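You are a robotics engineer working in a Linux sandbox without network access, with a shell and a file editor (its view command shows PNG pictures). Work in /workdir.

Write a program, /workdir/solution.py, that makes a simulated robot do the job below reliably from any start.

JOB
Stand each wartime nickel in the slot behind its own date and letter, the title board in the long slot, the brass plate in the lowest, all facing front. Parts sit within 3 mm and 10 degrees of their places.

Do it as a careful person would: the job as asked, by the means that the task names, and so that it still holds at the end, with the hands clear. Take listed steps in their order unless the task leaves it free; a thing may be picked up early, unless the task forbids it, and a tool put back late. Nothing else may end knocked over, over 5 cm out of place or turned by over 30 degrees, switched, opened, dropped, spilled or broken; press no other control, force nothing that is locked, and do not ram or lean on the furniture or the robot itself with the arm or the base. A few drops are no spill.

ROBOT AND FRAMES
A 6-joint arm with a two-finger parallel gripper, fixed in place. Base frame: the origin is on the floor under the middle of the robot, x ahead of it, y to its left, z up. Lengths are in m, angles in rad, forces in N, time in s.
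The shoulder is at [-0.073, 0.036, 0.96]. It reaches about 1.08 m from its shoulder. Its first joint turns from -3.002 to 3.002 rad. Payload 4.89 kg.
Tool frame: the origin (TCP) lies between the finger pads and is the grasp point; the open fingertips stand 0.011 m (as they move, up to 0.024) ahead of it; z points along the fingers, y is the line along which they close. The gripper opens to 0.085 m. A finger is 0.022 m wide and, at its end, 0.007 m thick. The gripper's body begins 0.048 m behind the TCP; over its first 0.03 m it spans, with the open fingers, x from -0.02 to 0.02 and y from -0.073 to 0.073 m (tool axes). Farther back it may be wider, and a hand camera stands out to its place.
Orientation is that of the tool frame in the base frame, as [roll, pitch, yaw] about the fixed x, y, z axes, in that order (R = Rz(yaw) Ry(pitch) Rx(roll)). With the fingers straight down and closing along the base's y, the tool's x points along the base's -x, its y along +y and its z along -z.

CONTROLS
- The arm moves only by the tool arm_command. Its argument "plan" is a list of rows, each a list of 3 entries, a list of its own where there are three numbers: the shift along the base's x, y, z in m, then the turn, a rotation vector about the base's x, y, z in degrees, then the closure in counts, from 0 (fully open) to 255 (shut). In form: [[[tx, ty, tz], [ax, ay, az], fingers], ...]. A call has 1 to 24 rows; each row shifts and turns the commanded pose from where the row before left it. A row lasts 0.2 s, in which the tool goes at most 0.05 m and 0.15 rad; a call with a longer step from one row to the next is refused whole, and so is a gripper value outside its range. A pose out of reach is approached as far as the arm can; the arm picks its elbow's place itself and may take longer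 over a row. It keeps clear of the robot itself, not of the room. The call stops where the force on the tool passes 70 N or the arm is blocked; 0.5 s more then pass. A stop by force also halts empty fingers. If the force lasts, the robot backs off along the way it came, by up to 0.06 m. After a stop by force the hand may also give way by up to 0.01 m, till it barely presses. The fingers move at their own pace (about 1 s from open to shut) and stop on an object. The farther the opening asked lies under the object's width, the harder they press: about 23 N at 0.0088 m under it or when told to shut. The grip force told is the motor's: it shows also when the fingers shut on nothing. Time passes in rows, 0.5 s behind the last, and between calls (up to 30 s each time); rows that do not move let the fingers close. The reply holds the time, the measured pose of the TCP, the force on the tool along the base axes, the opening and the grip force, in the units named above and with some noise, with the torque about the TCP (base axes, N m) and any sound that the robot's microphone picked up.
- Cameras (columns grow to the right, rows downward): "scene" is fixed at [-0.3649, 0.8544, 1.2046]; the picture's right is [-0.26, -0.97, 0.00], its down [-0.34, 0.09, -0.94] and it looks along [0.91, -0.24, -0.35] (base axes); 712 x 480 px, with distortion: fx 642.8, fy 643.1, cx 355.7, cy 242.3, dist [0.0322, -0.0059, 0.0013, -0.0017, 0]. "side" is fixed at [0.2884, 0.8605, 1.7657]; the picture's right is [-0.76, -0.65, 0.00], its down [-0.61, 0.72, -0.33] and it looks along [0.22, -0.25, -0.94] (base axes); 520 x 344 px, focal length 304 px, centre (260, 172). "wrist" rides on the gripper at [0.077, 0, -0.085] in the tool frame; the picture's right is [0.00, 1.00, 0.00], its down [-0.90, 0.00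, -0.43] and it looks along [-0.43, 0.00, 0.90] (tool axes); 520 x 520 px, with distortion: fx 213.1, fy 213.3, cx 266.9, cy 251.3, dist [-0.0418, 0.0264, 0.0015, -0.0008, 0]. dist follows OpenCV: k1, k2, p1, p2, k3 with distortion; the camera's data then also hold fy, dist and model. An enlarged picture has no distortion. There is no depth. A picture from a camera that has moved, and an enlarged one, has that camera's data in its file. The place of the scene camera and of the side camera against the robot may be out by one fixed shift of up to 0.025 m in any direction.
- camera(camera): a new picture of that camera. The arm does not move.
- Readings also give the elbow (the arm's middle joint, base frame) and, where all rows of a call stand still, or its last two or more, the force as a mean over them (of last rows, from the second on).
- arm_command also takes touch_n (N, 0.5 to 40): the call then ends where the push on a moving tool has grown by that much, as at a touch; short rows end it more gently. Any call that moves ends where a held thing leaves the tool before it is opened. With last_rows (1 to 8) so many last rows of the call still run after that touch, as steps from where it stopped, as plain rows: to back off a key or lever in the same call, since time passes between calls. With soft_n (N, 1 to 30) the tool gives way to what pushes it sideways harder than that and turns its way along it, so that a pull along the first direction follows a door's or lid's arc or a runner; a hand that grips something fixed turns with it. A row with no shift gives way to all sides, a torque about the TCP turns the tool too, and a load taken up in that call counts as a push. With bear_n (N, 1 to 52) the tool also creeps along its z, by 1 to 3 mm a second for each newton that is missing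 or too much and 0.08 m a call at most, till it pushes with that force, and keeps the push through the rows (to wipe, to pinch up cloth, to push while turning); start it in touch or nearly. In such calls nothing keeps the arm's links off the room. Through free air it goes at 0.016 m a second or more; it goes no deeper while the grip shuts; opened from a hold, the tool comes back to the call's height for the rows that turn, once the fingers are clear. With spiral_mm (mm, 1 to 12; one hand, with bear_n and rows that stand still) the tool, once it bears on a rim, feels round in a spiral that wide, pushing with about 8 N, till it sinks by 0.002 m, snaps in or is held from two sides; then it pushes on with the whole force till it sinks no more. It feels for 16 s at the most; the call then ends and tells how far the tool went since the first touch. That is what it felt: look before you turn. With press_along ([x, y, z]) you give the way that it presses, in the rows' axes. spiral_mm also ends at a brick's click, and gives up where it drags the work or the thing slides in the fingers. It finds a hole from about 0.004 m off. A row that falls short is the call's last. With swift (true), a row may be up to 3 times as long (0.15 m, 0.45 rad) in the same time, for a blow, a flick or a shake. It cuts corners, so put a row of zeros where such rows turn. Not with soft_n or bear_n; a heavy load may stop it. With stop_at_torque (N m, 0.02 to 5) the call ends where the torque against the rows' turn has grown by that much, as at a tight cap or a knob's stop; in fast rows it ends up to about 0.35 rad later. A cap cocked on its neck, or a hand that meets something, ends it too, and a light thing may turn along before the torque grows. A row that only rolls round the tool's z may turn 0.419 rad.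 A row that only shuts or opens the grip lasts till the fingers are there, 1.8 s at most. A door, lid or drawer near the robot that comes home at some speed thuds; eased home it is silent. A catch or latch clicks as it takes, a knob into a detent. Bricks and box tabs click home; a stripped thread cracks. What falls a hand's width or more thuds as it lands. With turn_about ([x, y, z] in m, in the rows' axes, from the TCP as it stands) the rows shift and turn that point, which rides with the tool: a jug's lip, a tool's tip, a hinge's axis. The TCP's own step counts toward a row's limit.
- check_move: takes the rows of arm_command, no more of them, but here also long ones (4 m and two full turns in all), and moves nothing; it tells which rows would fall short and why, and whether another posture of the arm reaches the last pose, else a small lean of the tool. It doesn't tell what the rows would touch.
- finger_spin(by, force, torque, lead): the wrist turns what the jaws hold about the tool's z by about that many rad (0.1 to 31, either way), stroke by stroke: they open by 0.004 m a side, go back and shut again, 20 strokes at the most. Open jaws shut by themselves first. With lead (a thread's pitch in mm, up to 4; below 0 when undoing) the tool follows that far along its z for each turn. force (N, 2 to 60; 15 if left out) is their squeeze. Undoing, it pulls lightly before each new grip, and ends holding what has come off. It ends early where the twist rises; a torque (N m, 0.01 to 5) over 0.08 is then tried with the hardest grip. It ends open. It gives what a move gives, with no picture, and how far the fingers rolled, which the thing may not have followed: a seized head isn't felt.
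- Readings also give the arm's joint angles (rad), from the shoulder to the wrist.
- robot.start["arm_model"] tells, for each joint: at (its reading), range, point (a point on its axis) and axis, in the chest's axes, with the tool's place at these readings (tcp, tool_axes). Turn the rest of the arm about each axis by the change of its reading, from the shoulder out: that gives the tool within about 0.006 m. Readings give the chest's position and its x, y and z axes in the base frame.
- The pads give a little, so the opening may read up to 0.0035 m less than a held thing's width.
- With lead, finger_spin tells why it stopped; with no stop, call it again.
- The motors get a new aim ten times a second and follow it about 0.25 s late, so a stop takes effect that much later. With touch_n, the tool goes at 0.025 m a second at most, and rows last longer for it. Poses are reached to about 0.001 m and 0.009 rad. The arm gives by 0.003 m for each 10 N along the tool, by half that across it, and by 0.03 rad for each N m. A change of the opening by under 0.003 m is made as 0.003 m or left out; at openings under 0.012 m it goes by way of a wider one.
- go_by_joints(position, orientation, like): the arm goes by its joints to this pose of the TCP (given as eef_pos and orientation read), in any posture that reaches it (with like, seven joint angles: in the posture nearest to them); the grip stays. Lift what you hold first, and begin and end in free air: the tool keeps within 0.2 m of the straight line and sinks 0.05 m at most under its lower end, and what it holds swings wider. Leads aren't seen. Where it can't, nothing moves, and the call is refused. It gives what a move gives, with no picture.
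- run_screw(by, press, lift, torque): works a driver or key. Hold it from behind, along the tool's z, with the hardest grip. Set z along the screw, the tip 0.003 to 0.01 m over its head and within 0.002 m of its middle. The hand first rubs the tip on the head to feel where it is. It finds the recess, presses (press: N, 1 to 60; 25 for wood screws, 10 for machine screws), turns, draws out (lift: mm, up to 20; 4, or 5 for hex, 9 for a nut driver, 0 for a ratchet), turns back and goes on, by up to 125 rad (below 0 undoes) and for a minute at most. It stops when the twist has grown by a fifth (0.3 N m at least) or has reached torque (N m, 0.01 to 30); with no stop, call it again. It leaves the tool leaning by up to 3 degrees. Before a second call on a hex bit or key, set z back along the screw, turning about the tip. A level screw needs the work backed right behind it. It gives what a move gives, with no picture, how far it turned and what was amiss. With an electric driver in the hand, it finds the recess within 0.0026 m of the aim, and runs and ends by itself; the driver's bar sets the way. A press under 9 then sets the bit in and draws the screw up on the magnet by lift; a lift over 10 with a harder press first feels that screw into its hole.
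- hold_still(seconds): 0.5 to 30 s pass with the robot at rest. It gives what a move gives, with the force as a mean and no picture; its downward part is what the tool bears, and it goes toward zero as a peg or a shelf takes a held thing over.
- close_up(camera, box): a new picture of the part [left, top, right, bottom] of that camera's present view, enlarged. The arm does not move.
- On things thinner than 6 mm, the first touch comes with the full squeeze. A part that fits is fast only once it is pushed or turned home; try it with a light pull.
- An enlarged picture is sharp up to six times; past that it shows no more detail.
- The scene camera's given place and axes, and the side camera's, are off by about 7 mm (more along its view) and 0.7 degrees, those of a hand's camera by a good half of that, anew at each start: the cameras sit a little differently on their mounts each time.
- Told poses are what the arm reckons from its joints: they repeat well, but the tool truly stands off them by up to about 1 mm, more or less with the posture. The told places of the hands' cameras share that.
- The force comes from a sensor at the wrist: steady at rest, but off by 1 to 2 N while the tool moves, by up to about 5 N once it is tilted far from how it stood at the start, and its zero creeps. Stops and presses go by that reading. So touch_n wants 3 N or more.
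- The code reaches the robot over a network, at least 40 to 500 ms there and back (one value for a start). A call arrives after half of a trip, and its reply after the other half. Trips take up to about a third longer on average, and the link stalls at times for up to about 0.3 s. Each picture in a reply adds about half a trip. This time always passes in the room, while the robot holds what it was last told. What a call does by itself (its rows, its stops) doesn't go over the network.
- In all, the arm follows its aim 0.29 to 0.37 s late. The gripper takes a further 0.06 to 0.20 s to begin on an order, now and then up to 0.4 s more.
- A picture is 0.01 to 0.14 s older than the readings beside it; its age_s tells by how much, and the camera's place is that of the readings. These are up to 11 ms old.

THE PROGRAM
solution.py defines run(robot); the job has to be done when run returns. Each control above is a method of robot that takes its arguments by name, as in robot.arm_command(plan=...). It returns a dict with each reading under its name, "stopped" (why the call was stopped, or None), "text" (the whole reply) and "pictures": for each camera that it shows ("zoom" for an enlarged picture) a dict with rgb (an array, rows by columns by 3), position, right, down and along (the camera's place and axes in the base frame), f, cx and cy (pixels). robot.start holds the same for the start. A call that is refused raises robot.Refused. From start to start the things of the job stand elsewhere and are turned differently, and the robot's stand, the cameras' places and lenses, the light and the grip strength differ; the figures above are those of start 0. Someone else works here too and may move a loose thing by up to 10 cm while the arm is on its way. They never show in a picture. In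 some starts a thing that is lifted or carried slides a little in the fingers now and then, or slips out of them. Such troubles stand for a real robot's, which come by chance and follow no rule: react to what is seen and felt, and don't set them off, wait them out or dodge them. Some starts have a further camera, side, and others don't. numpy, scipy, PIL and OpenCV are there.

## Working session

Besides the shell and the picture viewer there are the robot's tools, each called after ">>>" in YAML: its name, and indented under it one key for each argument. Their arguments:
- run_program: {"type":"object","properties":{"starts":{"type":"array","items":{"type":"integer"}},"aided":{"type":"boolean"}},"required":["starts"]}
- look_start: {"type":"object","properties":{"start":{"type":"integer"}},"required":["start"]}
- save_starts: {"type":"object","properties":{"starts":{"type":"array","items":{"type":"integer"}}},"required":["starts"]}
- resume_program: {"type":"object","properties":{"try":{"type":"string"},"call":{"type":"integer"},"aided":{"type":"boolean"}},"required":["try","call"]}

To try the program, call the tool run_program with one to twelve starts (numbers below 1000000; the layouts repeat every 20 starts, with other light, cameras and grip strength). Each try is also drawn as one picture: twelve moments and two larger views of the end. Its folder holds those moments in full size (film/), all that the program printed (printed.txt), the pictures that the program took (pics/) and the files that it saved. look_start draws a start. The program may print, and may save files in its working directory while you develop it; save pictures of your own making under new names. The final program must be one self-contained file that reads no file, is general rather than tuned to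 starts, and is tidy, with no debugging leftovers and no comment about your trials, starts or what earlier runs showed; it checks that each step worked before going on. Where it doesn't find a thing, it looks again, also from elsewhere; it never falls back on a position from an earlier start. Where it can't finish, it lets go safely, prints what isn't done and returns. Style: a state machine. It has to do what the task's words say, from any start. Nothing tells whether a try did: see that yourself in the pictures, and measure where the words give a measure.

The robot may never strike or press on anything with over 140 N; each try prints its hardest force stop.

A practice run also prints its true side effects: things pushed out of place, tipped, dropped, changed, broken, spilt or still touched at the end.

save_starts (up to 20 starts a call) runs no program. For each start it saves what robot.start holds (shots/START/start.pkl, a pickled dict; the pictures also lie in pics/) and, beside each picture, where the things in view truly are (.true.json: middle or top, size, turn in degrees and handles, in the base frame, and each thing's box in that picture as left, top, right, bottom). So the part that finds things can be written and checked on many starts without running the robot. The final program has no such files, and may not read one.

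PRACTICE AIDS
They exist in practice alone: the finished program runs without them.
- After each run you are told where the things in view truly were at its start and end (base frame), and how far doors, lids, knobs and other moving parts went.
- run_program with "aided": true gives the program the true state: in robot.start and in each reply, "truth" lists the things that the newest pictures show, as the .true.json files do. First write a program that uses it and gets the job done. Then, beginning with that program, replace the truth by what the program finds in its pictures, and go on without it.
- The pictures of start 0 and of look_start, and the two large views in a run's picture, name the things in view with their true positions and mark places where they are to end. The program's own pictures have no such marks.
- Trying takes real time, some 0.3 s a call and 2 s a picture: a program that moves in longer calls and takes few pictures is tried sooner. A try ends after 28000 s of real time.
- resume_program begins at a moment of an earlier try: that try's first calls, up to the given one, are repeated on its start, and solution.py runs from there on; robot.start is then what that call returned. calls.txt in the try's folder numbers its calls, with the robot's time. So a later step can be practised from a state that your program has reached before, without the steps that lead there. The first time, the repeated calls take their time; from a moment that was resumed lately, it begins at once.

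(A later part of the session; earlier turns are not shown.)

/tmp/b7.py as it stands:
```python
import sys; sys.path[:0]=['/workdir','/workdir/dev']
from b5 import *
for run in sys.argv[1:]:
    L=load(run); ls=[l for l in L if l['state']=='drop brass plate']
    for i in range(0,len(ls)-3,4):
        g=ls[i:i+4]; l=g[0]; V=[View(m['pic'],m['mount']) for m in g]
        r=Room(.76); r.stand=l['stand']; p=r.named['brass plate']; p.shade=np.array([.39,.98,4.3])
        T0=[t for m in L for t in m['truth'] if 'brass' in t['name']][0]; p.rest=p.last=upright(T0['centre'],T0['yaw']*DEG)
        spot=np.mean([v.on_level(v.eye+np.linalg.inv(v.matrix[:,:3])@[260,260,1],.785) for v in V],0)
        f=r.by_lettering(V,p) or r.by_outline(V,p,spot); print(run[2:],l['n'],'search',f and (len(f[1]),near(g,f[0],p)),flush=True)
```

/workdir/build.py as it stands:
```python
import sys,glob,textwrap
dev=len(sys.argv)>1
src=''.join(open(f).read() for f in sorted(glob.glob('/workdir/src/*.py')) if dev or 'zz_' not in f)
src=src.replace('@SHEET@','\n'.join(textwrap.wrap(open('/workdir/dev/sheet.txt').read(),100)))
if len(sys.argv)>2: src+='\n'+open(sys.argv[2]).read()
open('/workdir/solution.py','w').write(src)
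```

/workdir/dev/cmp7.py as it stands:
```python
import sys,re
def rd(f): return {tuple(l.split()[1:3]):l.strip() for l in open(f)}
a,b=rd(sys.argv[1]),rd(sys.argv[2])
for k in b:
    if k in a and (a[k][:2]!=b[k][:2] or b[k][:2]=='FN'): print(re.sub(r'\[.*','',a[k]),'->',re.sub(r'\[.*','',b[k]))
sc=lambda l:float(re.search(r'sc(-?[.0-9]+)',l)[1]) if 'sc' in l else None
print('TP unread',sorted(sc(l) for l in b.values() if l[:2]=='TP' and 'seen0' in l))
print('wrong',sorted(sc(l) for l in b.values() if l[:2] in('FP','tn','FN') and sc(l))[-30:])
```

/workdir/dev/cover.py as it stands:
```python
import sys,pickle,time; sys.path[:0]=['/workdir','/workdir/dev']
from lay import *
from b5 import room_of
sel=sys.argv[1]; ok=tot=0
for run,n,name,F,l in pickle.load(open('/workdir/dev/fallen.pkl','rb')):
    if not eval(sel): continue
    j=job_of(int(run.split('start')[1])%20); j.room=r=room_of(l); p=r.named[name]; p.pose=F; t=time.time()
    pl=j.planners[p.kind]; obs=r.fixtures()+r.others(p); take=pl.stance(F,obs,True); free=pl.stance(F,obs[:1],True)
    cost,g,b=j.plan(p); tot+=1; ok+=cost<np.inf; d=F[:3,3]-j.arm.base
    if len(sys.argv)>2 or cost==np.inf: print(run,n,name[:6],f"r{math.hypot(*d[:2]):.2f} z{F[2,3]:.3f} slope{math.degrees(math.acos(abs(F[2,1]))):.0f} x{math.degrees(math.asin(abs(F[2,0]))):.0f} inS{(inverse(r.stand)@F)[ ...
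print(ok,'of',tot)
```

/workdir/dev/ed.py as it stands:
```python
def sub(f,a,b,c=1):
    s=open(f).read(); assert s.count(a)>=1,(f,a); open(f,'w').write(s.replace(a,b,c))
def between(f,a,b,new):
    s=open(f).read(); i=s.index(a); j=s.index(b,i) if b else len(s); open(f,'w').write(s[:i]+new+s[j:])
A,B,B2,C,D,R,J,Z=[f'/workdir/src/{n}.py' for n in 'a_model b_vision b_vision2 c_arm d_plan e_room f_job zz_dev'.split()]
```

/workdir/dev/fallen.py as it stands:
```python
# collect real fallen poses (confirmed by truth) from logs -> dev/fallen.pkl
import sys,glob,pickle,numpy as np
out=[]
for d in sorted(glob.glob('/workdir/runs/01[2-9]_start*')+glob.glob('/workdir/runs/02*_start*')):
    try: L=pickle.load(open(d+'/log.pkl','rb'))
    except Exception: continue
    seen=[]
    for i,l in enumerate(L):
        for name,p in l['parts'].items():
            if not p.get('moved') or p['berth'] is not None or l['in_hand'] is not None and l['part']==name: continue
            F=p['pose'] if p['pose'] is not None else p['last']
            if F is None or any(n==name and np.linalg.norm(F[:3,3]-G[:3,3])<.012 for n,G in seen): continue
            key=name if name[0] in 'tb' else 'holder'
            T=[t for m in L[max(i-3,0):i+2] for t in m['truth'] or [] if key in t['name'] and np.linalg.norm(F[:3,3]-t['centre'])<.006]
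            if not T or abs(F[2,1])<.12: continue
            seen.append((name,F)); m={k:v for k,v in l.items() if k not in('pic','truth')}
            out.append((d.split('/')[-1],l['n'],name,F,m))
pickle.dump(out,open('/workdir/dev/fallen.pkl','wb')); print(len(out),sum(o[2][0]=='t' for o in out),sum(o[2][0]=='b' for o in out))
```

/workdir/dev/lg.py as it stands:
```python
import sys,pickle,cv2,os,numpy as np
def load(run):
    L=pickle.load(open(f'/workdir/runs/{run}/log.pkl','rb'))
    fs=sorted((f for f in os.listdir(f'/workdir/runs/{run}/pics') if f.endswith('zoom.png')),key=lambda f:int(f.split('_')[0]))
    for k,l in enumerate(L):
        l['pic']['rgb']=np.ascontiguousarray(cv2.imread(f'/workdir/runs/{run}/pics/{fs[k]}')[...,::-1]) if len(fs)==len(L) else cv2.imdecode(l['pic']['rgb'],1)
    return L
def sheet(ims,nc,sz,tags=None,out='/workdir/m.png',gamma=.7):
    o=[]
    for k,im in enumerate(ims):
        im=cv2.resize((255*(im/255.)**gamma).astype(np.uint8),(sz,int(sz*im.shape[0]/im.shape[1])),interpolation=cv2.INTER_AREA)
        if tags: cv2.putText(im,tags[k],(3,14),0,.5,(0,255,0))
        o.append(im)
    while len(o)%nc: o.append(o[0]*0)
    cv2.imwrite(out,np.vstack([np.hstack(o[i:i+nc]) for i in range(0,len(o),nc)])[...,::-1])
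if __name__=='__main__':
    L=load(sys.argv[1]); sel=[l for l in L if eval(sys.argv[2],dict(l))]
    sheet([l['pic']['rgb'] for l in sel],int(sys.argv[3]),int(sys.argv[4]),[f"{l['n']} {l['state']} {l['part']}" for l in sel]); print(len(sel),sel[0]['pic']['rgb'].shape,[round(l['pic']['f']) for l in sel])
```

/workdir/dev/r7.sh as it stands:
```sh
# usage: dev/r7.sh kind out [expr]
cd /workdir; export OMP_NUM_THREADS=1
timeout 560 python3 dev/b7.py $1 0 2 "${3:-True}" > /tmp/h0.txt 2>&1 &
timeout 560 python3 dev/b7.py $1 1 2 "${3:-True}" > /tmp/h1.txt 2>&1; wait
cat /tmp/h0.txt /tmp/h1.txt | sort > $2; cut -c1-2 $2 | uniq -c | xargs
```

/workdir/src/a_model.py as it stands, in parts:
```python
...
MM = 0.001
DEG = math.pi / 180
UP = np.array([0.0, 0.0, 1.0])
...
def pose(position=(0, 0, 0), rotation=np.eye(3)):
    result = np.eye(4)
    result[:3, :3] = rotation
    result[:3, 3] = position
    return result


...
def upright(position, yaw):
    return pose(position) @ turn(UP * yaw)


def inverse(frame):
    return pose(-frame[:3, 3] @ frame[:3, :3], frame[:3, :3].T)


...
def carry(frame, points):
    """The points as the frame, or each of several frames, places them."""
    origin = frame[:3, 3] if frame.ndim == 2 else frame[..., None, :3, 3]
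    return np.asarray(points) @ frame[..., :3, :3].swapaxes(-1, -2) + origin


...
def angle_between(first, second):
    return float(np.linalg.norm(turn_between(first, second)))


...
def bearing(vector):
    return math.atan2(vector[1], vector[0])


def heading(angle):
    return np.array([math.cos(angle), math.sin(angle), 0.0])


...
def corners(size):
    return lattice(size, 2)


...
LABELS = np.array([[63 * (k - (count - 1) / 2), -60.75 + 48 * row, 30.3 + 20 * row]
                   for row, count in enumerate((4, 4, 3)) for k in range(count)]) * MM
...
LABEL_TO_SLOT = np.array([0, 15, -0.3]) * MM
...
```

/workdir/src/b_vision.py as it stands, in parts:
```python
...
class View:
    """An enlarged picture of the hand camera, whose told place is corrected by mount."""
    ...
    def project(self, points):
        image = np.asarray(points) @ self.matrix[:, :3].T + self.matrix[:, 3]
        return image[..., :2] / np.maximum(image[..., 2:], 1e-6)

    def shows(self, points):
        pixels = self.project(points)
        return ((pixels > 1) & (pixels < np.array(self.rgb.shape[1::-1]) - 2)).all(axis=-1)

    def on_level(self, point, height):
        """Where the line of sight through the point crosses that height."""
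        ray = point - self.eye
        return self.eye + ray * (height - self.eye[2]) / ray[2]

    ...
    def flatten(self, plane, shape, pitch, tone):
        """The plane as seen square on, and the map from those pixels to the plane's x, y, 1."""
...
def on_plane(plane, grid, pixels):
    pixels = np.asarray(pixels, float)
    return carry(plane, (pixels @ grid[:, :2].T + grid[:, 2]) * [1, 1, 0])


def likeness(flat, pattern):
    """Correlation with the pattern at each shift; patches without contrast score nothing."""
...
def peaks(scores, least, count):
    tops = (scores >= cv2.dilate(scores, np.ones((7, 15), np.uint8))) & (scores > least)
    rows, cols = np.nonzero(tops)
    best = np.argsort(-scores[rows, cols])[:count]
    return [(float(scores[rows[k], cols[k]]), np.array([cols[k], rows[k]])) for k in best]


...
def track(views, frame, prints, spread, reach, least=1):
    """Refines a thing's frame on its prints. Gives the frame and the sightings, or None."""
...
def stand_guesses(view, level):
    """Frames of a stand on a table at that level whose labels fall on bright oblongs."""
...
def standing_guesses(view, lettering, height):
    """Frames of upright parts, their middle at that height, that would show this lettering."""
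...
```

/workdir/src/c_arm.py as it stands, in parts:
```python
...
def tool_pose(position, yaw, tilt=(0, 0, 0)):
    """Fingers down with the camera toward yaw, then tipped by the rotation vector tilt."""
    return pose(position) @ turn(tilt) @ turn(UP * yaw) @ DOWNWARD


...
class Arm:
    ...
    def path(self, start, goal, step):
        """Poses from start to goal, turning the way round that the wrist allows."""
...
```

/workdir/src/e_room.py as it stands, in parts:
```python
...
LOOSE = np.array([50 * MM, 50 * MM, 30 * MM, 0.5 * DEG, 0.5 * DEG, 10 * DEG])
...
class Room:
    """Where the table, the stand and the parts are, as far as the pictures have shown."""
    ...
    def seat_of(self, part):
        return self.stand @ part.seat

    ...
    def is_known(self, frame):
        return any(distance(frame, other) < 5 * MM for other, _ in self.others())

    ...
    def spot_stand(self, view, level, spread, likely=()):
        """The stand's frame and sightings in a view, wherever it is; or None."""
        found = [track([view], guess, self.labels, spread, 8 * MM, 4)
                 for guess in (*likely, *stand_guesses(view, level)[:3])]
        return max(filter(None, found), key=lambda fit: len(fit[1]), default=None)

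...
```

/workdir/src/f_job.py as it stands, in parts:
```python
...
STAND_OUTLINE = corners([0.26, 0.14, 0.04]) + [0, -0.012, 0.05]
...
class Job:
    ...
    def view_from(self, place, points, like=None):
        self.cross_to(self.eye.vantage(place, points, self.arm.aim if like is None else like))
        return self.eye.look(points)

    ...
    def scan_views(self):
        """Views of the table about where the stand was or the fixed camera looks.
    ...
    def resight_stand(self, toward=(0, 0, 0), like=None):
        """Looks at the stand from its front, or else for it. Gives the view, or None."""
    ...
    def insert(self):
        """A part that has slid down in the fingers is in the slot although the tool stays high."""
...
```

View /workdir/m.png

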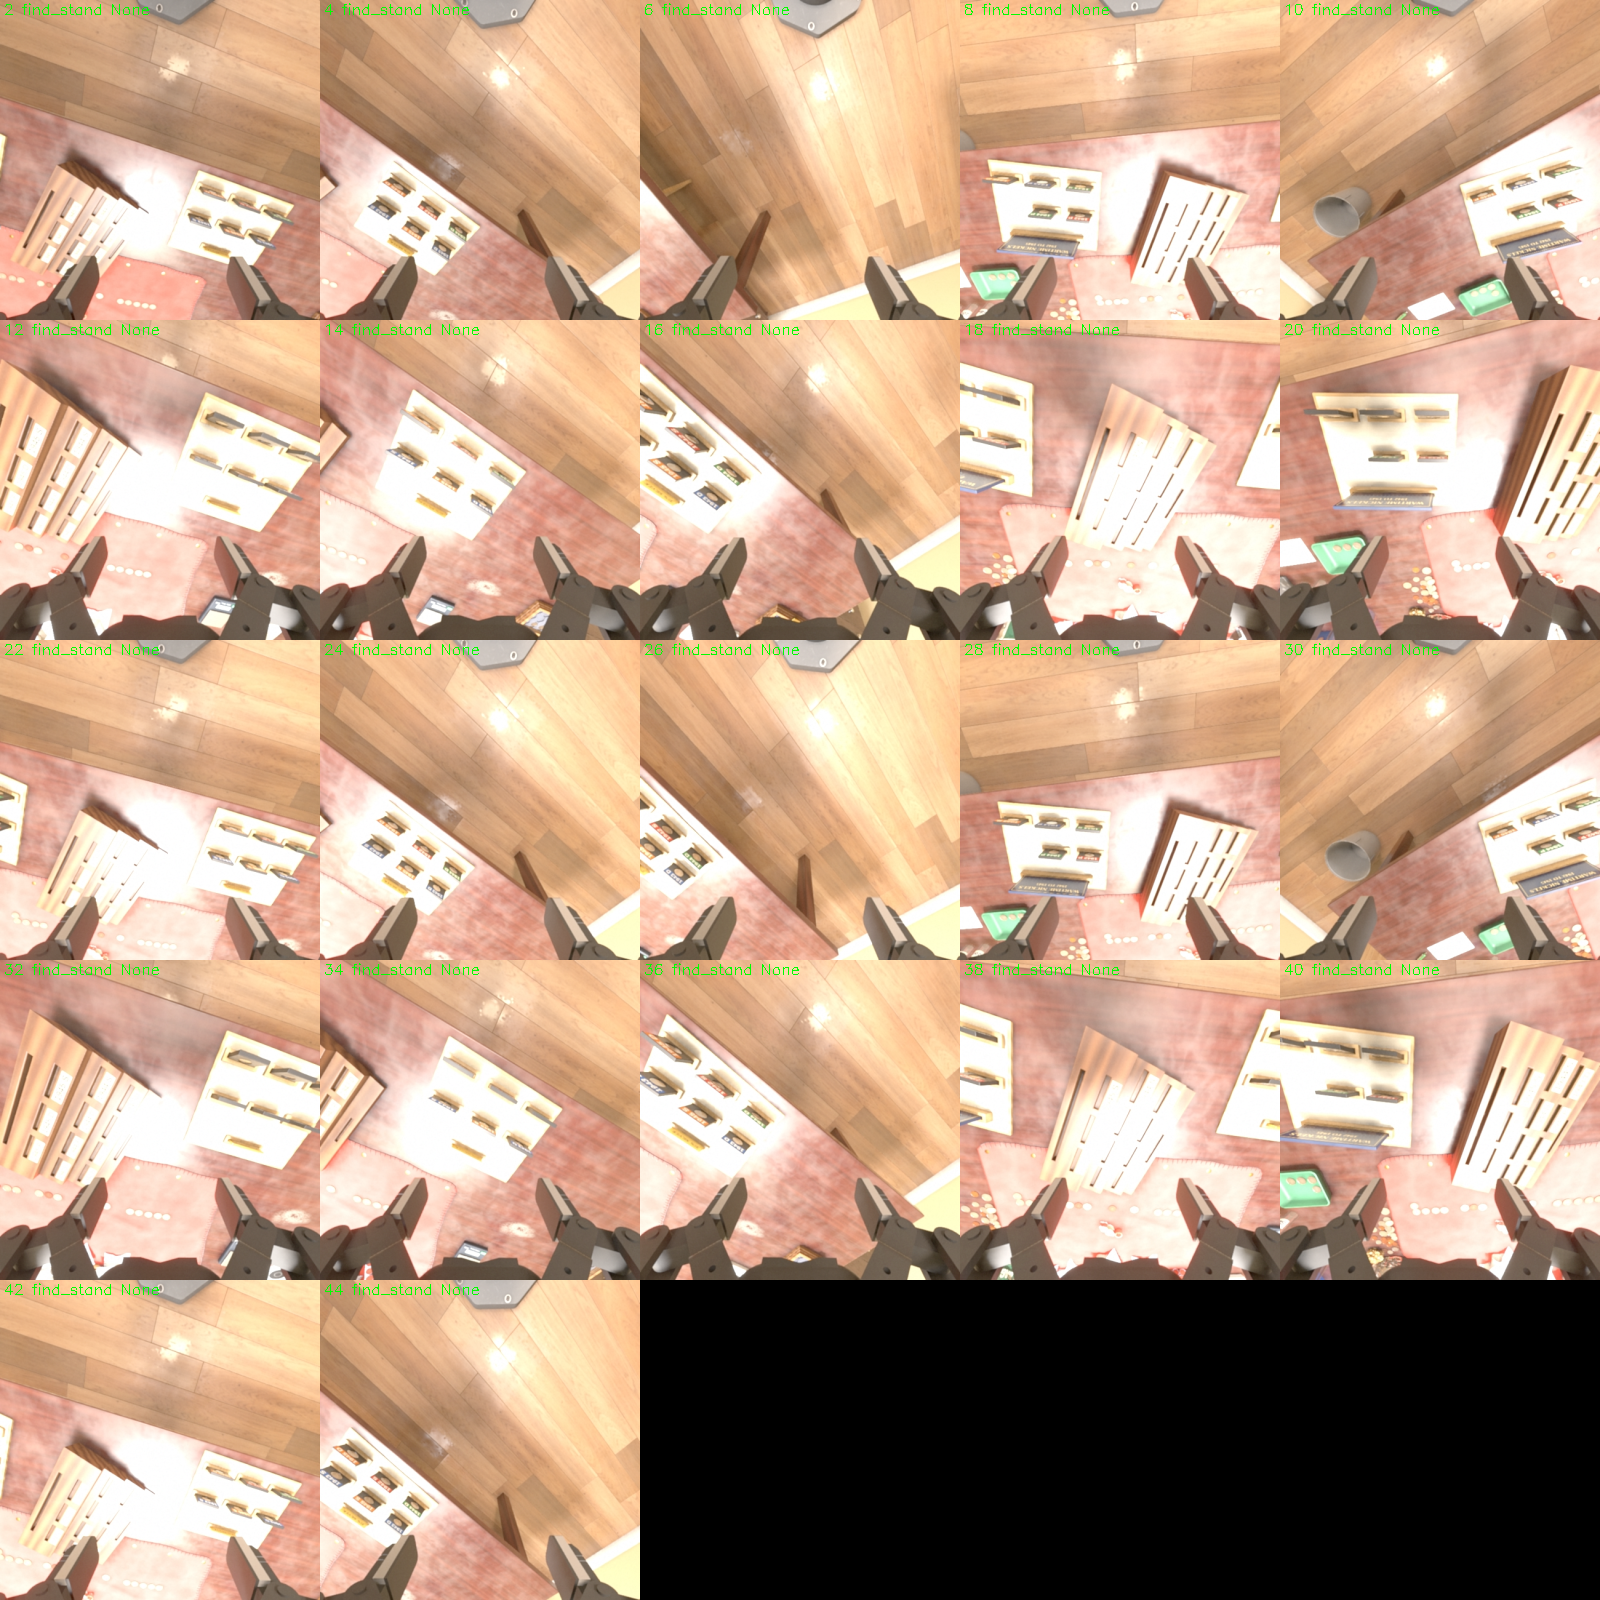

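```bash
cd /workdir; cat > dev/t126.py <<'E'
import sys,glob; sys.path[:0]=['/workdir','/workdir/dev']
from b5 import *
def guesses(view, level, spots, pattern, least=.55):
    pitch = 2 * MM
    pattern = cv2.GaussianBlur(pattern, (0, 0), 0.7)
    middle = (np.array(pattern.shape[::-1]) - 1) / 2
    height = level + spots[:, 2].mean()
    ground = view.ground(height)
    guesses = []
    for yaw in np.arange(0, 180, 6) * DEG:
        local = carry(inverse(upright([0, 0, height], yaw)), ground)
        plane = upright([0, 0, height], yaw) @ pose((local.min(0) + local.max(0)) / 2)
        flat, grid = view.flatten(plane, np.ptp(local, axis=0)[1::-1] / pitch + 30, pitch, "paper")
        scores = likeness(flat, pattern)
        near = np.pad(cv2.dilate(scores, np.ones((5, 5), np.uint8)), 1)
        to_plane = np.linalg.inv(view.matrix @ plane[:, [0, 1, 3]] @ grid)
        for (_, pixel), flip in itertools.product(peaks(scores, least, 8), (0, math.pi)):
            point = on_plane(plane, grid, pixel + middle)
            spread = carry(upright([0, 0, 0], yaw + flip), spots)
            origins = np.array([view.on_level(point, level + z) for z in spots[:, 2]]) - spread
            image = view.project(origins[:, None] + spread) @ to_plane[:, :2].T + to_plane[:, 2]
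            cells = np.round(image[..., :2] / image[..., 2:] - middle).astype(int) + 1
            cells = np.clip(cells, 0, np.array(near.shape[::-1]) - 1)
            support = np.maximum(near[cells[..., 1], cells[..., 0]] - 0.3, 0).sum(axis=1)
            guesses.append((support.max(), upright(origins[support.argmax()], yaw + flip)))
    guesses.sort(key=lambda guess: -guess[0])
    return guesses[:3]
P=np.ones((10,33),np.float32); P[3:7,3:30]=0
for run in sys.argv[2:]:
  L=[l for l in load(run) if eval(sys.argv[1],dict(l))]
  T=[t for l in L for t in l['truth'] or [] if 'stand' in t['name']][0]; F=upright(np.array(T['centre'])-[0,0,.035],T['yaw']*DEG)
  for l in L:
    v=View(l['pic'],l['mount']); g=guesses(v,.76,LABELS+LABEL_TO_SLOT,P)
    print(run[2:],l['n'],v.shows(carry(F,LABELS)).sum(),*[f"| {s:.1f} {(inverse(F)@G)[:2,3]*1000} {angle_between(F,G)/DEG:.0f}" for s,G in g[:2]])
E
OMP_NUM_THREADS=1 python3 dev/t126.py "n<42" 027_start126;  OMP_NUM_THREADS=1 python3 dev/t126.py "state=='find_stand' or n<5" 027_start{121,301,307,318,324,334,350,354,363,372,379}
```

```text
7_start126 2 11 | 3.5 [ 8.2 -8.9] 1 | 3.5 [ 9.5 -8.9] 1
7_start126 4 0 | 3.5 [181.7  55. ] 149 | 3.2 [175.4  61. ] 149
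7_start126 6 0 | 1.9 [ 370.3 -444.5] 7 | 1.6 [ 390.9 -192.2] 173
7_start126 8 11 | 5.1 [ 3.9 -7. ] 1 | 5.1 [ 3.8 -6. ] 1
7_start126 10 0 | 2.4 [108.3 111.9] 103 | 2.4 [116.  120.5] 77
7_start126 12 11 | 3.9 [ 2.9 -6.5] 1 | 3.8 [ 4.8 -8.6] 1
7_start126 14 0 | 2.5 [ 625.1 -344.6] 37 | 2.5 [ 570.  -417.7] 143
7_start126 16 0 | 2.5 [ 224.  -160.2] 25 | 2.2 [213.3 -94.4] 25
7_start126 18 11 | 3.6 [  3.7 396.5] 113 | 3.4 [-139.8  322.4] 67
7_start126 20 8 | 4.3 [ 1.3 27.8] 1 | 4.3 [-0.5 -2.9] 1
7_start126 22 11 | 3.1 [-42.1  45.8] 179 | 2.9 [-48.7  37.9] 175
7_start126 24 0 | 2.3 [193.1  16. ] 31 | 2.3 [  64.2 -129.5] 31
7_start126 26 0 | 2.6 [ 882.2 -480.8] 19 | 2.4 [ 891.1 -485.5] 19
7_start126 28 11 | 5.3 [ 2.8 -7.3] 1 | 5.3 [ 3.  -5.2] 1
7_start126 30 0 | 2.5 [276.8 822.1] 103 | 2.4 [ 60.6 155.9] 103
7_start126 32 11 | 3.9 [ 2.4 -5.9] 1 | 3.7 [ 3.2 -9.2] 1
7_start126 34 2 | 2.6 [ 559.8 -401.1] 137 | 2.4 [-32.3 -28.6] 43
7_start126 36 0 | 2.7 [159.8 -79.9] 149 | 2.5 [185.9 -98.5] 149
7_start126 38 11 | 3.1 [ 126.  -299.4] 67 | 2.6 [ 261.2 -205.8] 113
7_start126 40 11 | 5.0 [-0.1 -2.3] 1 | 5.0 [ 2.  -4.2] 1
7_start121 2 8 | 3.2 [-59.5  -1.4] 2 | 3.2 [4.3 1.6] 2
7_start121 4 11 | 3.1 [ 1.7 28.7] 2 | 2.9 [ 19.4 -35.6] 2
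7_start301 2 10 | 3.5 [-0.7 -0.4] 2 | 3.5 [ 0.4 -0.9] 2
7_start301 4 11 | 3.2 [ 1. 26.] 2 | 3.2 [ 3.6 24.6] 2
7_start307 2 11 | 4.0 [-2.6  5.9] 0 | 4.0 [-1.6  5.9] 0
7_start307 4 11 | 3.4 [  6.4 -31.3] 0 | 3.4 [ -6.2 -31.3] 0
7_start318 2 11 | 4.9 [-5.   0.9] 2 | 4.9 [-2.3  2.9] 2
7_start318 4 11 | 3.3 [ -9.4 -31.2] 2 | 2.9 [-19.8  33.7] 2
7_start324 2 11 | 4.6 [ 2.7 -1.6] 2 | 4.0 [ 7.9 -1.7] 4
7_start324 4 11 | 3.4 [-8.2 -1.2] 2 | 3.3 [1.3 1.6] 2
7_start334 2 11 | 4.4 [ -4.  -11.9] 0 | 4.4 [-4.1 -9.8] 0
7_start334 4 11 | 3.6 [ 5.7 63.6] 180 | 3.3 [-45.5  60.6] 180
7_start350 2 11 | 4.1 [ 1.  -4.9] 3 | 4.0 [ 1.1 -2.3] 3
7_start350 4 11 | 3.5 [-2.  -4.9] 3 | 3.5 [-3.1 -5.9] 3
7_start354 2 11 | 4.2 [-35.4  63.8] 180 | 4.0 [-39.7  65.9] 180
7_start354 4 11 | 3.1 [-45.2  65.4] 180 | 3.1 [-11.4  67.7] 180
7_start363 2 11 | 3.7 [-11.6   6.9] 3 | 3.6 [-10.5   7.5] 3
7_start363 4 11 | 2.7 [-7.   6.1] 3 | 2.4 [-6.5  3.1] 3
7_start372 2 11 | 5.2 [ 2.8 -1.2] 3 | 5.0 [0.7 0.1] 3
7_start372 4 11 | 3.6 [ 2.9 -3.1] 3 | 3.6 [ 1.7 -0.9] 3
7_start379 2 8 | 2.7 [0.5 0. ] 1 | 2.7 [1.  1.6] 1
7_start379 4 11 | 3.2 [ 2.6 29.8] 1 | 3.0 [-10.8 -36.2] 1
```

```bash
cd /workdir; python3 - <<'E'
import sys; sys.path.insert(0,'dev')
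from ed import *
between(B,"def stand_guesses(","def standing_guesses(",'''def stand_guesses(view, level, by_slots):
    """Scored frames of a stand on a table at that level, from its dark slots or bright labels."""
    pitch = 2 * MM
    if by_slots:
        spots, pattern = LABELS + LABEL_TO_SLOT, np.pad(np.full((4, 27), -1.0), 3)
    else:
        spots, pattern = LABELS, np.pad(np.pad(np.full((4, 19), -0.4), 2) + 1, 2)
    pattern = cv2.GaussianBlur(np.float32(pattern), (0, 0), 0.7)
    middle = (np.array(pattern.shape[::-1]) - 1) / 2
    height = level + spots[:, 2].mean()
    ground = view.ground(height)
    guesses = []
    for yaw in np.arange(0, 180, 6) * DEG:
        local = carry(inverse(upright([0, 0, height], yaw)), ground)
        plane = upright([0, 0, height], yaw) @ pose((local.min(0) + local.max(0)) / 2)
        flat, grid = view.flatten(plane, np.ptp(local, axis=0)[1::-1] / pitch + 30, pitch, "paper")
        scores = likeness(flat, pattern)
        near = np.pad(cv2.dilate(scores, np.ones((5, 5), np.uint8)), 1)
        to_plane = np.linalg.inv(view.matrix @ plane[:, [0, 1, 3]] @ grid)
        for (_, pixel), flip in itertools.product(peaks(scores, 0.55, 8), (0, math.pi)):
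            point = on_plane(plane, grid, pixel + middle)
            spread = carry(upright([0, 0, 0], yaw + flip), spots)
            origins = np.array([view.on_level(point, level + z) for z in spots[:, 2]]) - spread
            image = view.project(origins[:, None] + spread) @ to_plane[:, :2].T + to_plane[:, 2]
            cells = np.round(image[..., :2] / image[..., 2:] - middle).astype(int) + 1
            cells = np.clip(cells, 0, np.array(near.shape[::-1]) - 1)
            support = np.maximum(near[cells[..., 1], cells[..., 0]] - 0.3, 0).sum(axis=1)
            guesses.append((support.max(), upright(origins[support.argmax()], yaw + flip)))
    guesses.sort(key=lambda guess: -guess[0])
    return [guess for guess in guesses[:3] if guess[0] > 1.2]


''')
between(R,"        found = [track([view], guess, self.labels, spread, 8 * MM, 4)","    def note_stand",'''        guesses = [frame for by_slots in (False, True)
                   for _, frame in stand_guesses(view, level, by_slots)]
        found = [track([view], guess, self.labels, spread, 8 * MM, 4) for guess in (*likely, *guesses)]
        return max(filter(None, found), key=lambda fit: len(fit[1]), default=None)

''')
between(J,"    def scan_views(","    def resight_stand(",'''    def scan_views(self):
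        """Wide views of the table about where the stand was or the fixed camera looks.

        Close views of what looks like slots follow: in a bright light only those show the labels.
        """
        scene, stand = self.robot.start["pictures"]["scene"], self.room.stand
        aim = scene["position"] + scene["along"] * 1.15 if stand is None else stand[:3, 3]
        hints = []
        for side in (0, 1, 2, -1, -2):
            angle = bearing(aim - self.arm.base) + (side + self.chance.normal(0, 0.2)) * 22 * DEG
            spot = self.arm.base * [1, 1, 0] + heading(angle) * 0.76 + UP * self.room.table
            view = self.view_from(spot - 0.1 * heading(angle) + 0.42 * UP,
                                  carry(upright(spot, angle), corners([0.45, 0.5, 0])),
                                  tool_pose(spot, angle + math.pi))
            yield view
            hints += stand_guesses(view, self.room.table, True)
        for _, hint in sorted(hints, key=lambda hint: -hint[0])[:6]:
            place = self.chance.normal([0, -0.06, 0.28], [0.06, 0.04, 0.01])
            yield self.view_from(carry(hint, place), carry(hint, STAND_OUTLINE))

''')
between(J,"# Scans for the stand","AROUND =","")
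E
python3 build.py; awk 'length>100' src/[a-f]*.py; cat dev/vis.py; cat > dev/t126b.py <<'E'
import sys,glob; sys.path[:0]=['/workdir','/workdir/dev']
from b5 import *
for run in sys.argv[2:]:
  L=[l for l in load(run) if eval(sys.argv[1],dict(l))]
  T=[t for l in L for t in l['truth'] or [] if 'stand' in t['name']][0]; F=upright(np.array(T['centre'])-[0,0,.035],T['yaw']*DEG)
  for l in L:
    v=View(l['pic'],l['mount']); r=Room(.76); t=time.time(); f=r.spot_stand(v,.76,LOOSE)
    print(run[2:],l['n'],l['state'],v.shows(carry(F,LABELS)).sum(),f and f"{len(f[1])} {(inverse(F)@f[0])[:3,3]*1000} {angle_between(F,f[0])/DEG:.0f}",f"{time.time()-t:.1f}s")
E
OMP_NUM_THREADS=1 python3 dev/t126b.py "n<42" 027_start126 | grep -v " 0 None"; OMP_NUM_THREADS=1 python3 dev/t126b.py "state in('calibrate','sight_slot') and n<150" 022_start126
```

```text
        found = [track([view], guess, self.labels, spread, 8 * MM, 4) for guess in (*likely, *guesses)]
            for guess in itertools.filterfalse(self.is_known, (part.rest, self.seat_of(part), *guesses)):

def _first(job):
    choose0 = job.choose
    def choose():
        for p in job.room.parts: dbg("   part", p.name, p.pose is not None)
        print("found", sum(p.pose is not None for p in job.room.parts), [n for n in DATES if job.room.named[n].mouth is None or np.linalg.norm(job.room.named[n].mouth - LABELS[DATES.index(n)] - LABEL_TO_SLOT) > .001])
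        return None
    job.choose = choose
    return job.find_stand
7_start126 2 find_stand 11 None 0.9s
7_start126 8 find_stand 11 None 0.7s
7_start126 12 find_stand 11 None 0.5s
7_start126 18 find_stand 11 None 0.5s
7_start126 20 find_stand 8 None 0.5s
7_start126 22 find_stand 11 None 0.6s
7_start126 28 find_stand 11 None 0.8s
7_start126 32 find_stand 11 None 0.5s
7_start126 34 find_stand 2 None 0.5s
7_start126 38 find_stand 11 None 0.6s
7_start126 40 find_stand 11 None 0.6s
2_start126 16 calibrate 11 11 [-1.8 -5.5 -3.3] 1 1.0s
2_start126 18 calibrate 11 9 [-3.2 -3.2 -4.2] 1 0.8s
2_start126 20 calibrate 11 11 [-2.2 -2.7 -2.7] 1 0.8s
2_start126 22 calibrate 11 11 [-0.4 -2.2  0.4] 1 0.8s
2_start126 24 calibrate 11 10 [-0.7 -1.9  0.5] 1 0.9s
2_start126 26 calibrate 11 8 [-0.6 -1.8  0.4] 1 0.7s
2_start126 52 sight_slot 11 10 [-0.7 -1.6  0.5] 1 0.7s
2_start126 74 sight_slot 11 11 [-0.5 -1.8  0.2] 1 0.9s
2_start126 102 sight_slot 11 11 [-0.6 -1.6  0.3] 1 0.7s
2_start126 123 sight_slot 11 10 [-0.6 -1.7  0.4] 1 0.8s
```

```bash
cd /workdir; python3 - <<'E'
import sys; sys.path.insert(0,'dev')
from ed import *
between(R,"        guesses = [frame for by_slots","    def note_stand",'''        guesses = stand_guesses(view, level, False) + stand_guesses(view, level, True)
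        found = [track([view], guess, self.labels, spread, 8 * MM, 4)
                 for guess in (*likely, *(frame for _, frame in guesses))]
        return max(filter(None, found), key=lambda fit: len(fit[1]), default=None)

''')
sub(R,'''            for guess in itertools.filterfalse(self.is_known, (part.rest, self.seat_of(part), *guesses)):
''','''            for guess in (part.rest, self.seat_of(part), *guesses):
                if self.is_known(guess):
                    continue
''')
E
python3 build.py; awk 'length>100' src/[a-f]*.py; grep -n -A8 "STOP 226" runs/027_start363/dev.txt | cut -c1-200; python3 dev/lg.py 027_start363 "state=='search' and n<262" 4 400
```

```text
53:   STOP 226 sight_slot stopped in row 18: the held thing left the tool; the commanded pose is now the measured one [735.1 505.5 965.8] [-1.0, -0.5, 0.8]
54-   TEXT 226 heard: thud
55-[225-226 t512 c0.0] sight_slot 1943 P  err[-0.7 -1.   0.7] yaw0.2 tilt1/1 [679.3 640.4 761.7] -146.79
56-[226-226 t512 c0.0] lose 1943 P 
57-[226-226 t512 c0.0] choose 1943 P 1943 P
58-    outline 0.44 [829.  597.8 781.7]
59-    outline 0.35 [764.5 339.1 781.1]
60-    outline 0.40 [766.7 339.7 785.9]
61-    outline 0.66 [829.  597.2 782. ]
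17 (520, 520, 3) [349, 351, 359, 405, 341, 378, 357, 406, 324, 383, 342, 388, 523, 334, 380, 405, 549]
```

View /workdir/m.png

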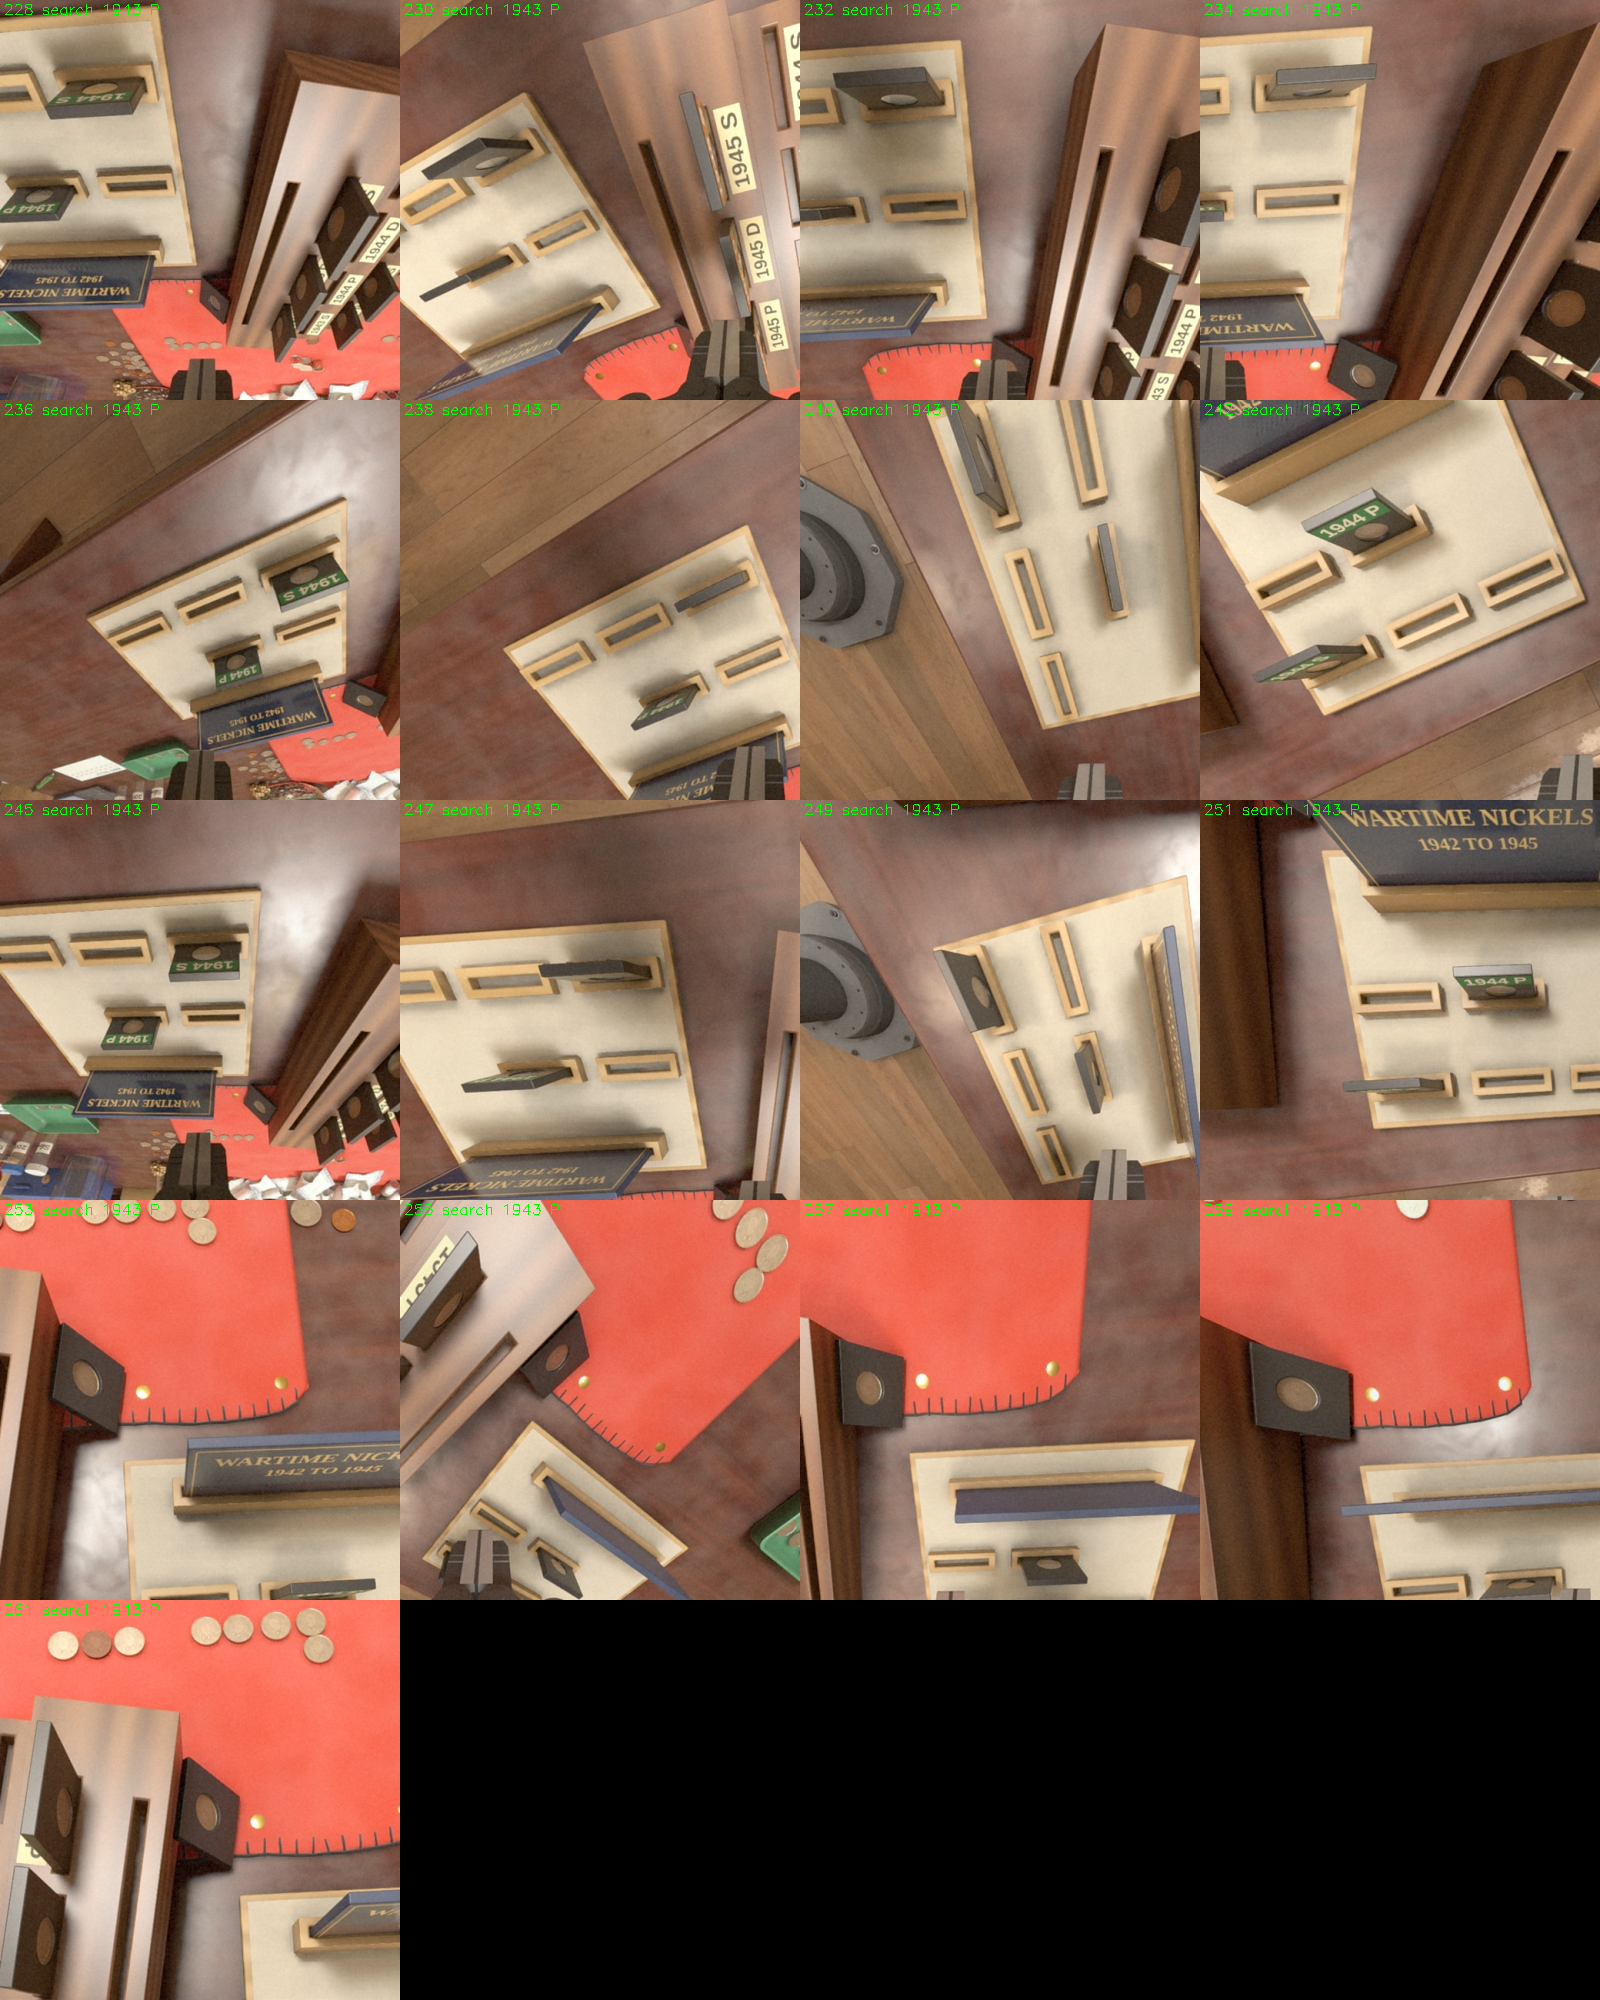

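```bash
cd /workdir; export OMP_NUM_THREADS=1; python3 dev/fallen.py; (timeout 550 python3 dev/cover.py "name[0]=='1'" > /tmp/c1.txt 2>&1 & timeout 550 python3 dev/cover.py "name[0]!='1'" > /tmp/c2.txt 2>&1; wait); cat /tmp/c1.txt /tmp/c2.txt; cat dev/lay.py
```

```text
58 24 9
014_start11 434 1945 S r0.85 z0.847 slope81 x0 inS[0.1 0.1] free186 take0 costinf  1.4s
015_start12 238 1945 S r1.02 z0.761 slope3 x0 inS[-0.5  0. ] free0 take0 costinf  1.0s
018_start70 338 1944 S r0.83 z0.822 slope40 x22 inS[ 0.1 -0. ] free204 take0 costinf  1.4s
027_start363 271 1943 P r0.97 z0.783 slope44 x2 inS[-0.1  0.1] free40 take0 costinf  0.8s
21 of 25
018_start63 452 title  r0.85 z0.780 slope7 x1 inS[0.  0.2] free151 take4 costinf  1.1s
018_start63 578 title  r0.80 z0.779 slope1 x0 inS[0.1 0.2] free217 take87 costinf  0.8s
018_start63 600 title  r0.79 z0.780 slope1 x1 inS[0.1 0.2] free213 take92 costinf  0.7s
018_start63 639 title  r0.76 z0.778 slope1 x1 inS[0.1 0.2] free229 take168 costinf  0.8s
018_start63 678 title  r0.67 z0.763 slope13 x8 inS[0.2 0.2] free6 take6 costinf  0.7s
018_start71 450 title  r0.81 z0.782 slope27 x1 inS[-0.  -0.1] free4 take0 costinf  1.1s
018_start71 481 title  r0.79 z0.783 slope28 x1 inS[-0.  -0.1] free0 take0 costinf  1.1s
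018_start71 511 title  r0.76 z0.785 slope28 x2 inS[-0.1 -0.1] free41 take0 costinf  1.0s
018_start74 615 title  r0.77 z0.780 slope26 x0 inS[-0.   0.1] free0 take0 costinf  0.9s
018_start74 851 title  r0.74 z0.779 slope23 x0 inS[0.  0.1] free19 take0 costinf  0.9s
020_start120 375 title  r0.79 z0.778 slope12 x1 inS[0.2 0. ] free189 take0 costinf  0.8s
22 of 33
import sys,pickle,time,copy; sys.path.insert(0,'/workdir')
import solution as S
from solution import *
import kin
np.set_printoptions(precision=2,suppress=True,linewidth=200)
class R: 
    Refused=KeyboardInterrupt
    def __init__(s,k): s.start=pickle.load(open(f'/workdir/shots/{k}/start.pkl','rb'))
LEFT={"1944 D":(-80,-134),"1942 S":(0,-134),"1945 D":(80,-134),"1943 D":(-80,-68),"1945 S":(0,-68),"1943 S":(80,-68)}
RIGHT={"1945 P":(-80,-134),"1943 P":(0,-134),"1944 S":(80,-134),"1942 P":(-80,-68),"1944 P":(0,-68)}
_P={}
_Pl=S.Planner
def _mk(arm,kind,g):
    if g.__name__!="grasps_of": return _Pl(arm,kind,g)
    if kind not in _P: _P[kind]=_Pl(arm,kind,g)
    p=copy.copy(_P[kind]); p.arm=arm; return p
S.Planner=_mk
def job_of(k):
    j=Job(R(k)); r=j.room; T=kin.truth(k); f=lambda n:[t for t in T if n in t['name']]
    st=f('stand')[0]; r.table=.76; r.stand=upright([*st['centre'][:2],.76],st['yaw']*DEG)
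    P=r.named
    for i,d in enumerate(DATES): P[d].mouth=LABELS[i]+LABEL_TO_SLOT
    for name,arr in(('brass plate',LEFT),('title board',RIGHT)):
        t=f(name)
        if not t: print('missing',name); continue
        t=t[0]; F=upright(t['centre'],t['yaw']*DEG); P[name].pose=P[name].rest=F
        for d,(x,y) in arr.items():
            G=F@pose([x*MM,y*MM,0]); G[2,3]=.793
            h=min(f('holder'),key=lambda h:np.linalg.norm(h['centre']-G[:3,3]))
            if np.linalg.norm(h['centre']-G[:3,3])<.006: G=upright(h['centre'],h['yaw']*DEG)
            P[d].pose=P[d].rest=G
    return j
def gdesc(g,F=None):
    z=g.tool[:3,2]; s=('F' if g.by_faces else 'E' if g.force==12 else 'C')
    return s+(f"{math.degrees(math.acos(-(F@g.tool)[2,2])):.0f}" if F is not None else '')
def simulate(j,verbose=True):
    out=[]; tot=0
    for it in range(40):
        st=j.choose()
        if st.__name__!='sight_part': break
        p=j.part; cost,g,b=j.plan(p); F=p.pose
        p.pose=b; p.berth=inverse(j.room.stand)@b if j.room.in_stand(b) else None; p.moved=True; p.placed=np.allclose(b,j.room.seat_of(p))
        out.append(f"{p.name[2:6] if p.kind is HOLDER else p.name[:2]}:{gdesc(g,F)}>{gdesc(g,p.pose)[1:]}:{cost:.0f}{'' if p.placed else '*' if j.room.in_stand(b) else '^' if is_upright(b) else '_'}")
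    return st.__name__,out
```

```bash
cd /workdir; ls -lt /tmp/*.txt | head -12; time bash dev/r7.sh t /tmp/t_3.txt; cut -c1-2 /tmp/t_0.txt | uniq -c | xargs; python3 dev/cmp7.py /tmp/t_0.txt /tmp/t_3.txt
```

```text
-rw-r--r-- 1 agent agent   365 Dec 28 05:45 /tmp/c1.txt
-rw-r--r-- 1 agent agent   976 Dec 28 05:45 /tmp/c2.txt
-rw-r--r-- 1 agent agent  9507 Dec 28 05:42 /tmp/h_3.txt
-rw-r--r-- 1 agent agent  4752 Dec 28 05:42 /tmp/h1.txt
-rw-r--r-- 1 agent agent  4755 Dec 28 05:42 /tmp/h0.txt
-rw-r--r-- 1 agent agent  9228 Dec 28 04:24 /tmp/b_0.txt
-rw-r--r-- 1 agent agent  4837 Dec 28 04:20 /tmp/t_0.txt
-rw-r--r-- 1 agent agent  9490 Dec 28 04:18 /tmp/h_2.txt
-rw-r--r-- 1 agent agent  9485 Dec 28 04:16 /tmp/h_1.txt
-rw-r--r-- 1 agent agent  9480 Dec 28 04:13 /tmp/h_base.txt
-rw-r--r-- 1 agent agent 38951 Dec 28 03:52 /tmp/sm018.txt
-rw-r--r-- 1 agent agent   315 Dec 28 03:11 /tmp/a.txt
6 FN 86 TP 85 tn
6 FN 5 FP 61 TP 40 tn
FN 18_60 418 off9 err8 seen0 sc0.34  3.9 -> FN 18_60 418 off9 err6 seen0 sc0.35  3.9
FN 18_64 492 off8 err122 seen0 sc0.39  3.8 -> FN 18_64 492 off8 err122 seen0 sc0.39  3.8
FN 18_64 546 off85 err120 seen0 sc0.41  3.8 -> FN 18_64 546 off85 err120 seen0 sc0.41  3.8
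FN 18_70 546 off47 err131 seen0 sc0.30  3.8 -> FN 18_70 546 off47 err131 seen0 sc0.30  3.8
FN 18_70 554 off89 err138 seen0 sc0.36  3.8 -> FN 18_70 554 off89 err138 seen0 sc0.36  3.8
FN 18_71 368 off29 err14 seen0 sc0.57  4.2 -> FN 18_71 368 off29 err14 seen0 sc0.57  4.2
FP 18_64 564 off460 err500 seen0 sc0.61  3.8 -> tn 18_64 564 off460 err500 seen0 sc0.61  3.8
FP 18_64 580 off571 err556 seen0 sc0.60  3.8 -> tn 18_64 580 off571 err557 seen0 sc0.61  3.8
FP 18_64 608 off513 err557 seen0 sc0.68  3.8 -> tn 18_64 608 off513 err557 seen0 sc0.68  3.8
FP 18_64 624 off580 err568 seen0 sc0.66  3.8 -> tn 18_64 624 off580 err568 seen0 sc0.66  3.8
FP 18_70 758 off687 err1045 seen0 sc0.62  3.8 -> tn 18_70 758 off687 err1045 seen0 sc0.62  3.8
TP unread [0.77, 0.77, 0.8, 0.87, 0.89, 0.91, 0.92, 0.93, 0.93, 0.94, 0.94, 0.94, 0.94, 0.95, 0.95, 0.96, 0.96, 0.96, 0.97, 0.97, 0.98, 0.98, 0.98, 0.98, 0.99, 0.99, 0.99, 0.99, 0.99, 1.0, 1.0, 1.0, 1.0, 1.0, 1.0, 1.0, 1.0, 1.0, 1.01, 1.01, 1.01, 1.01, 1.02, 1.02, 1.02, 1.04]
wrong [0.45, 0.45, 0.46, 0.46, 0.47, 0.47, 0.49, 0.5, 0.51, 0.51, 0.53, 0.54, 0.54, 0.56, 0.57, 0.59, 0.6, 0.61, 0.61, 0.62, 0.62, 0.65, 0.66, 0.66, 0.67, 0.67, 0.68, 0.7, 0.7, 0.7]
real	5m15.160s
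user	9m54.967s
sys	0m2.113s
```

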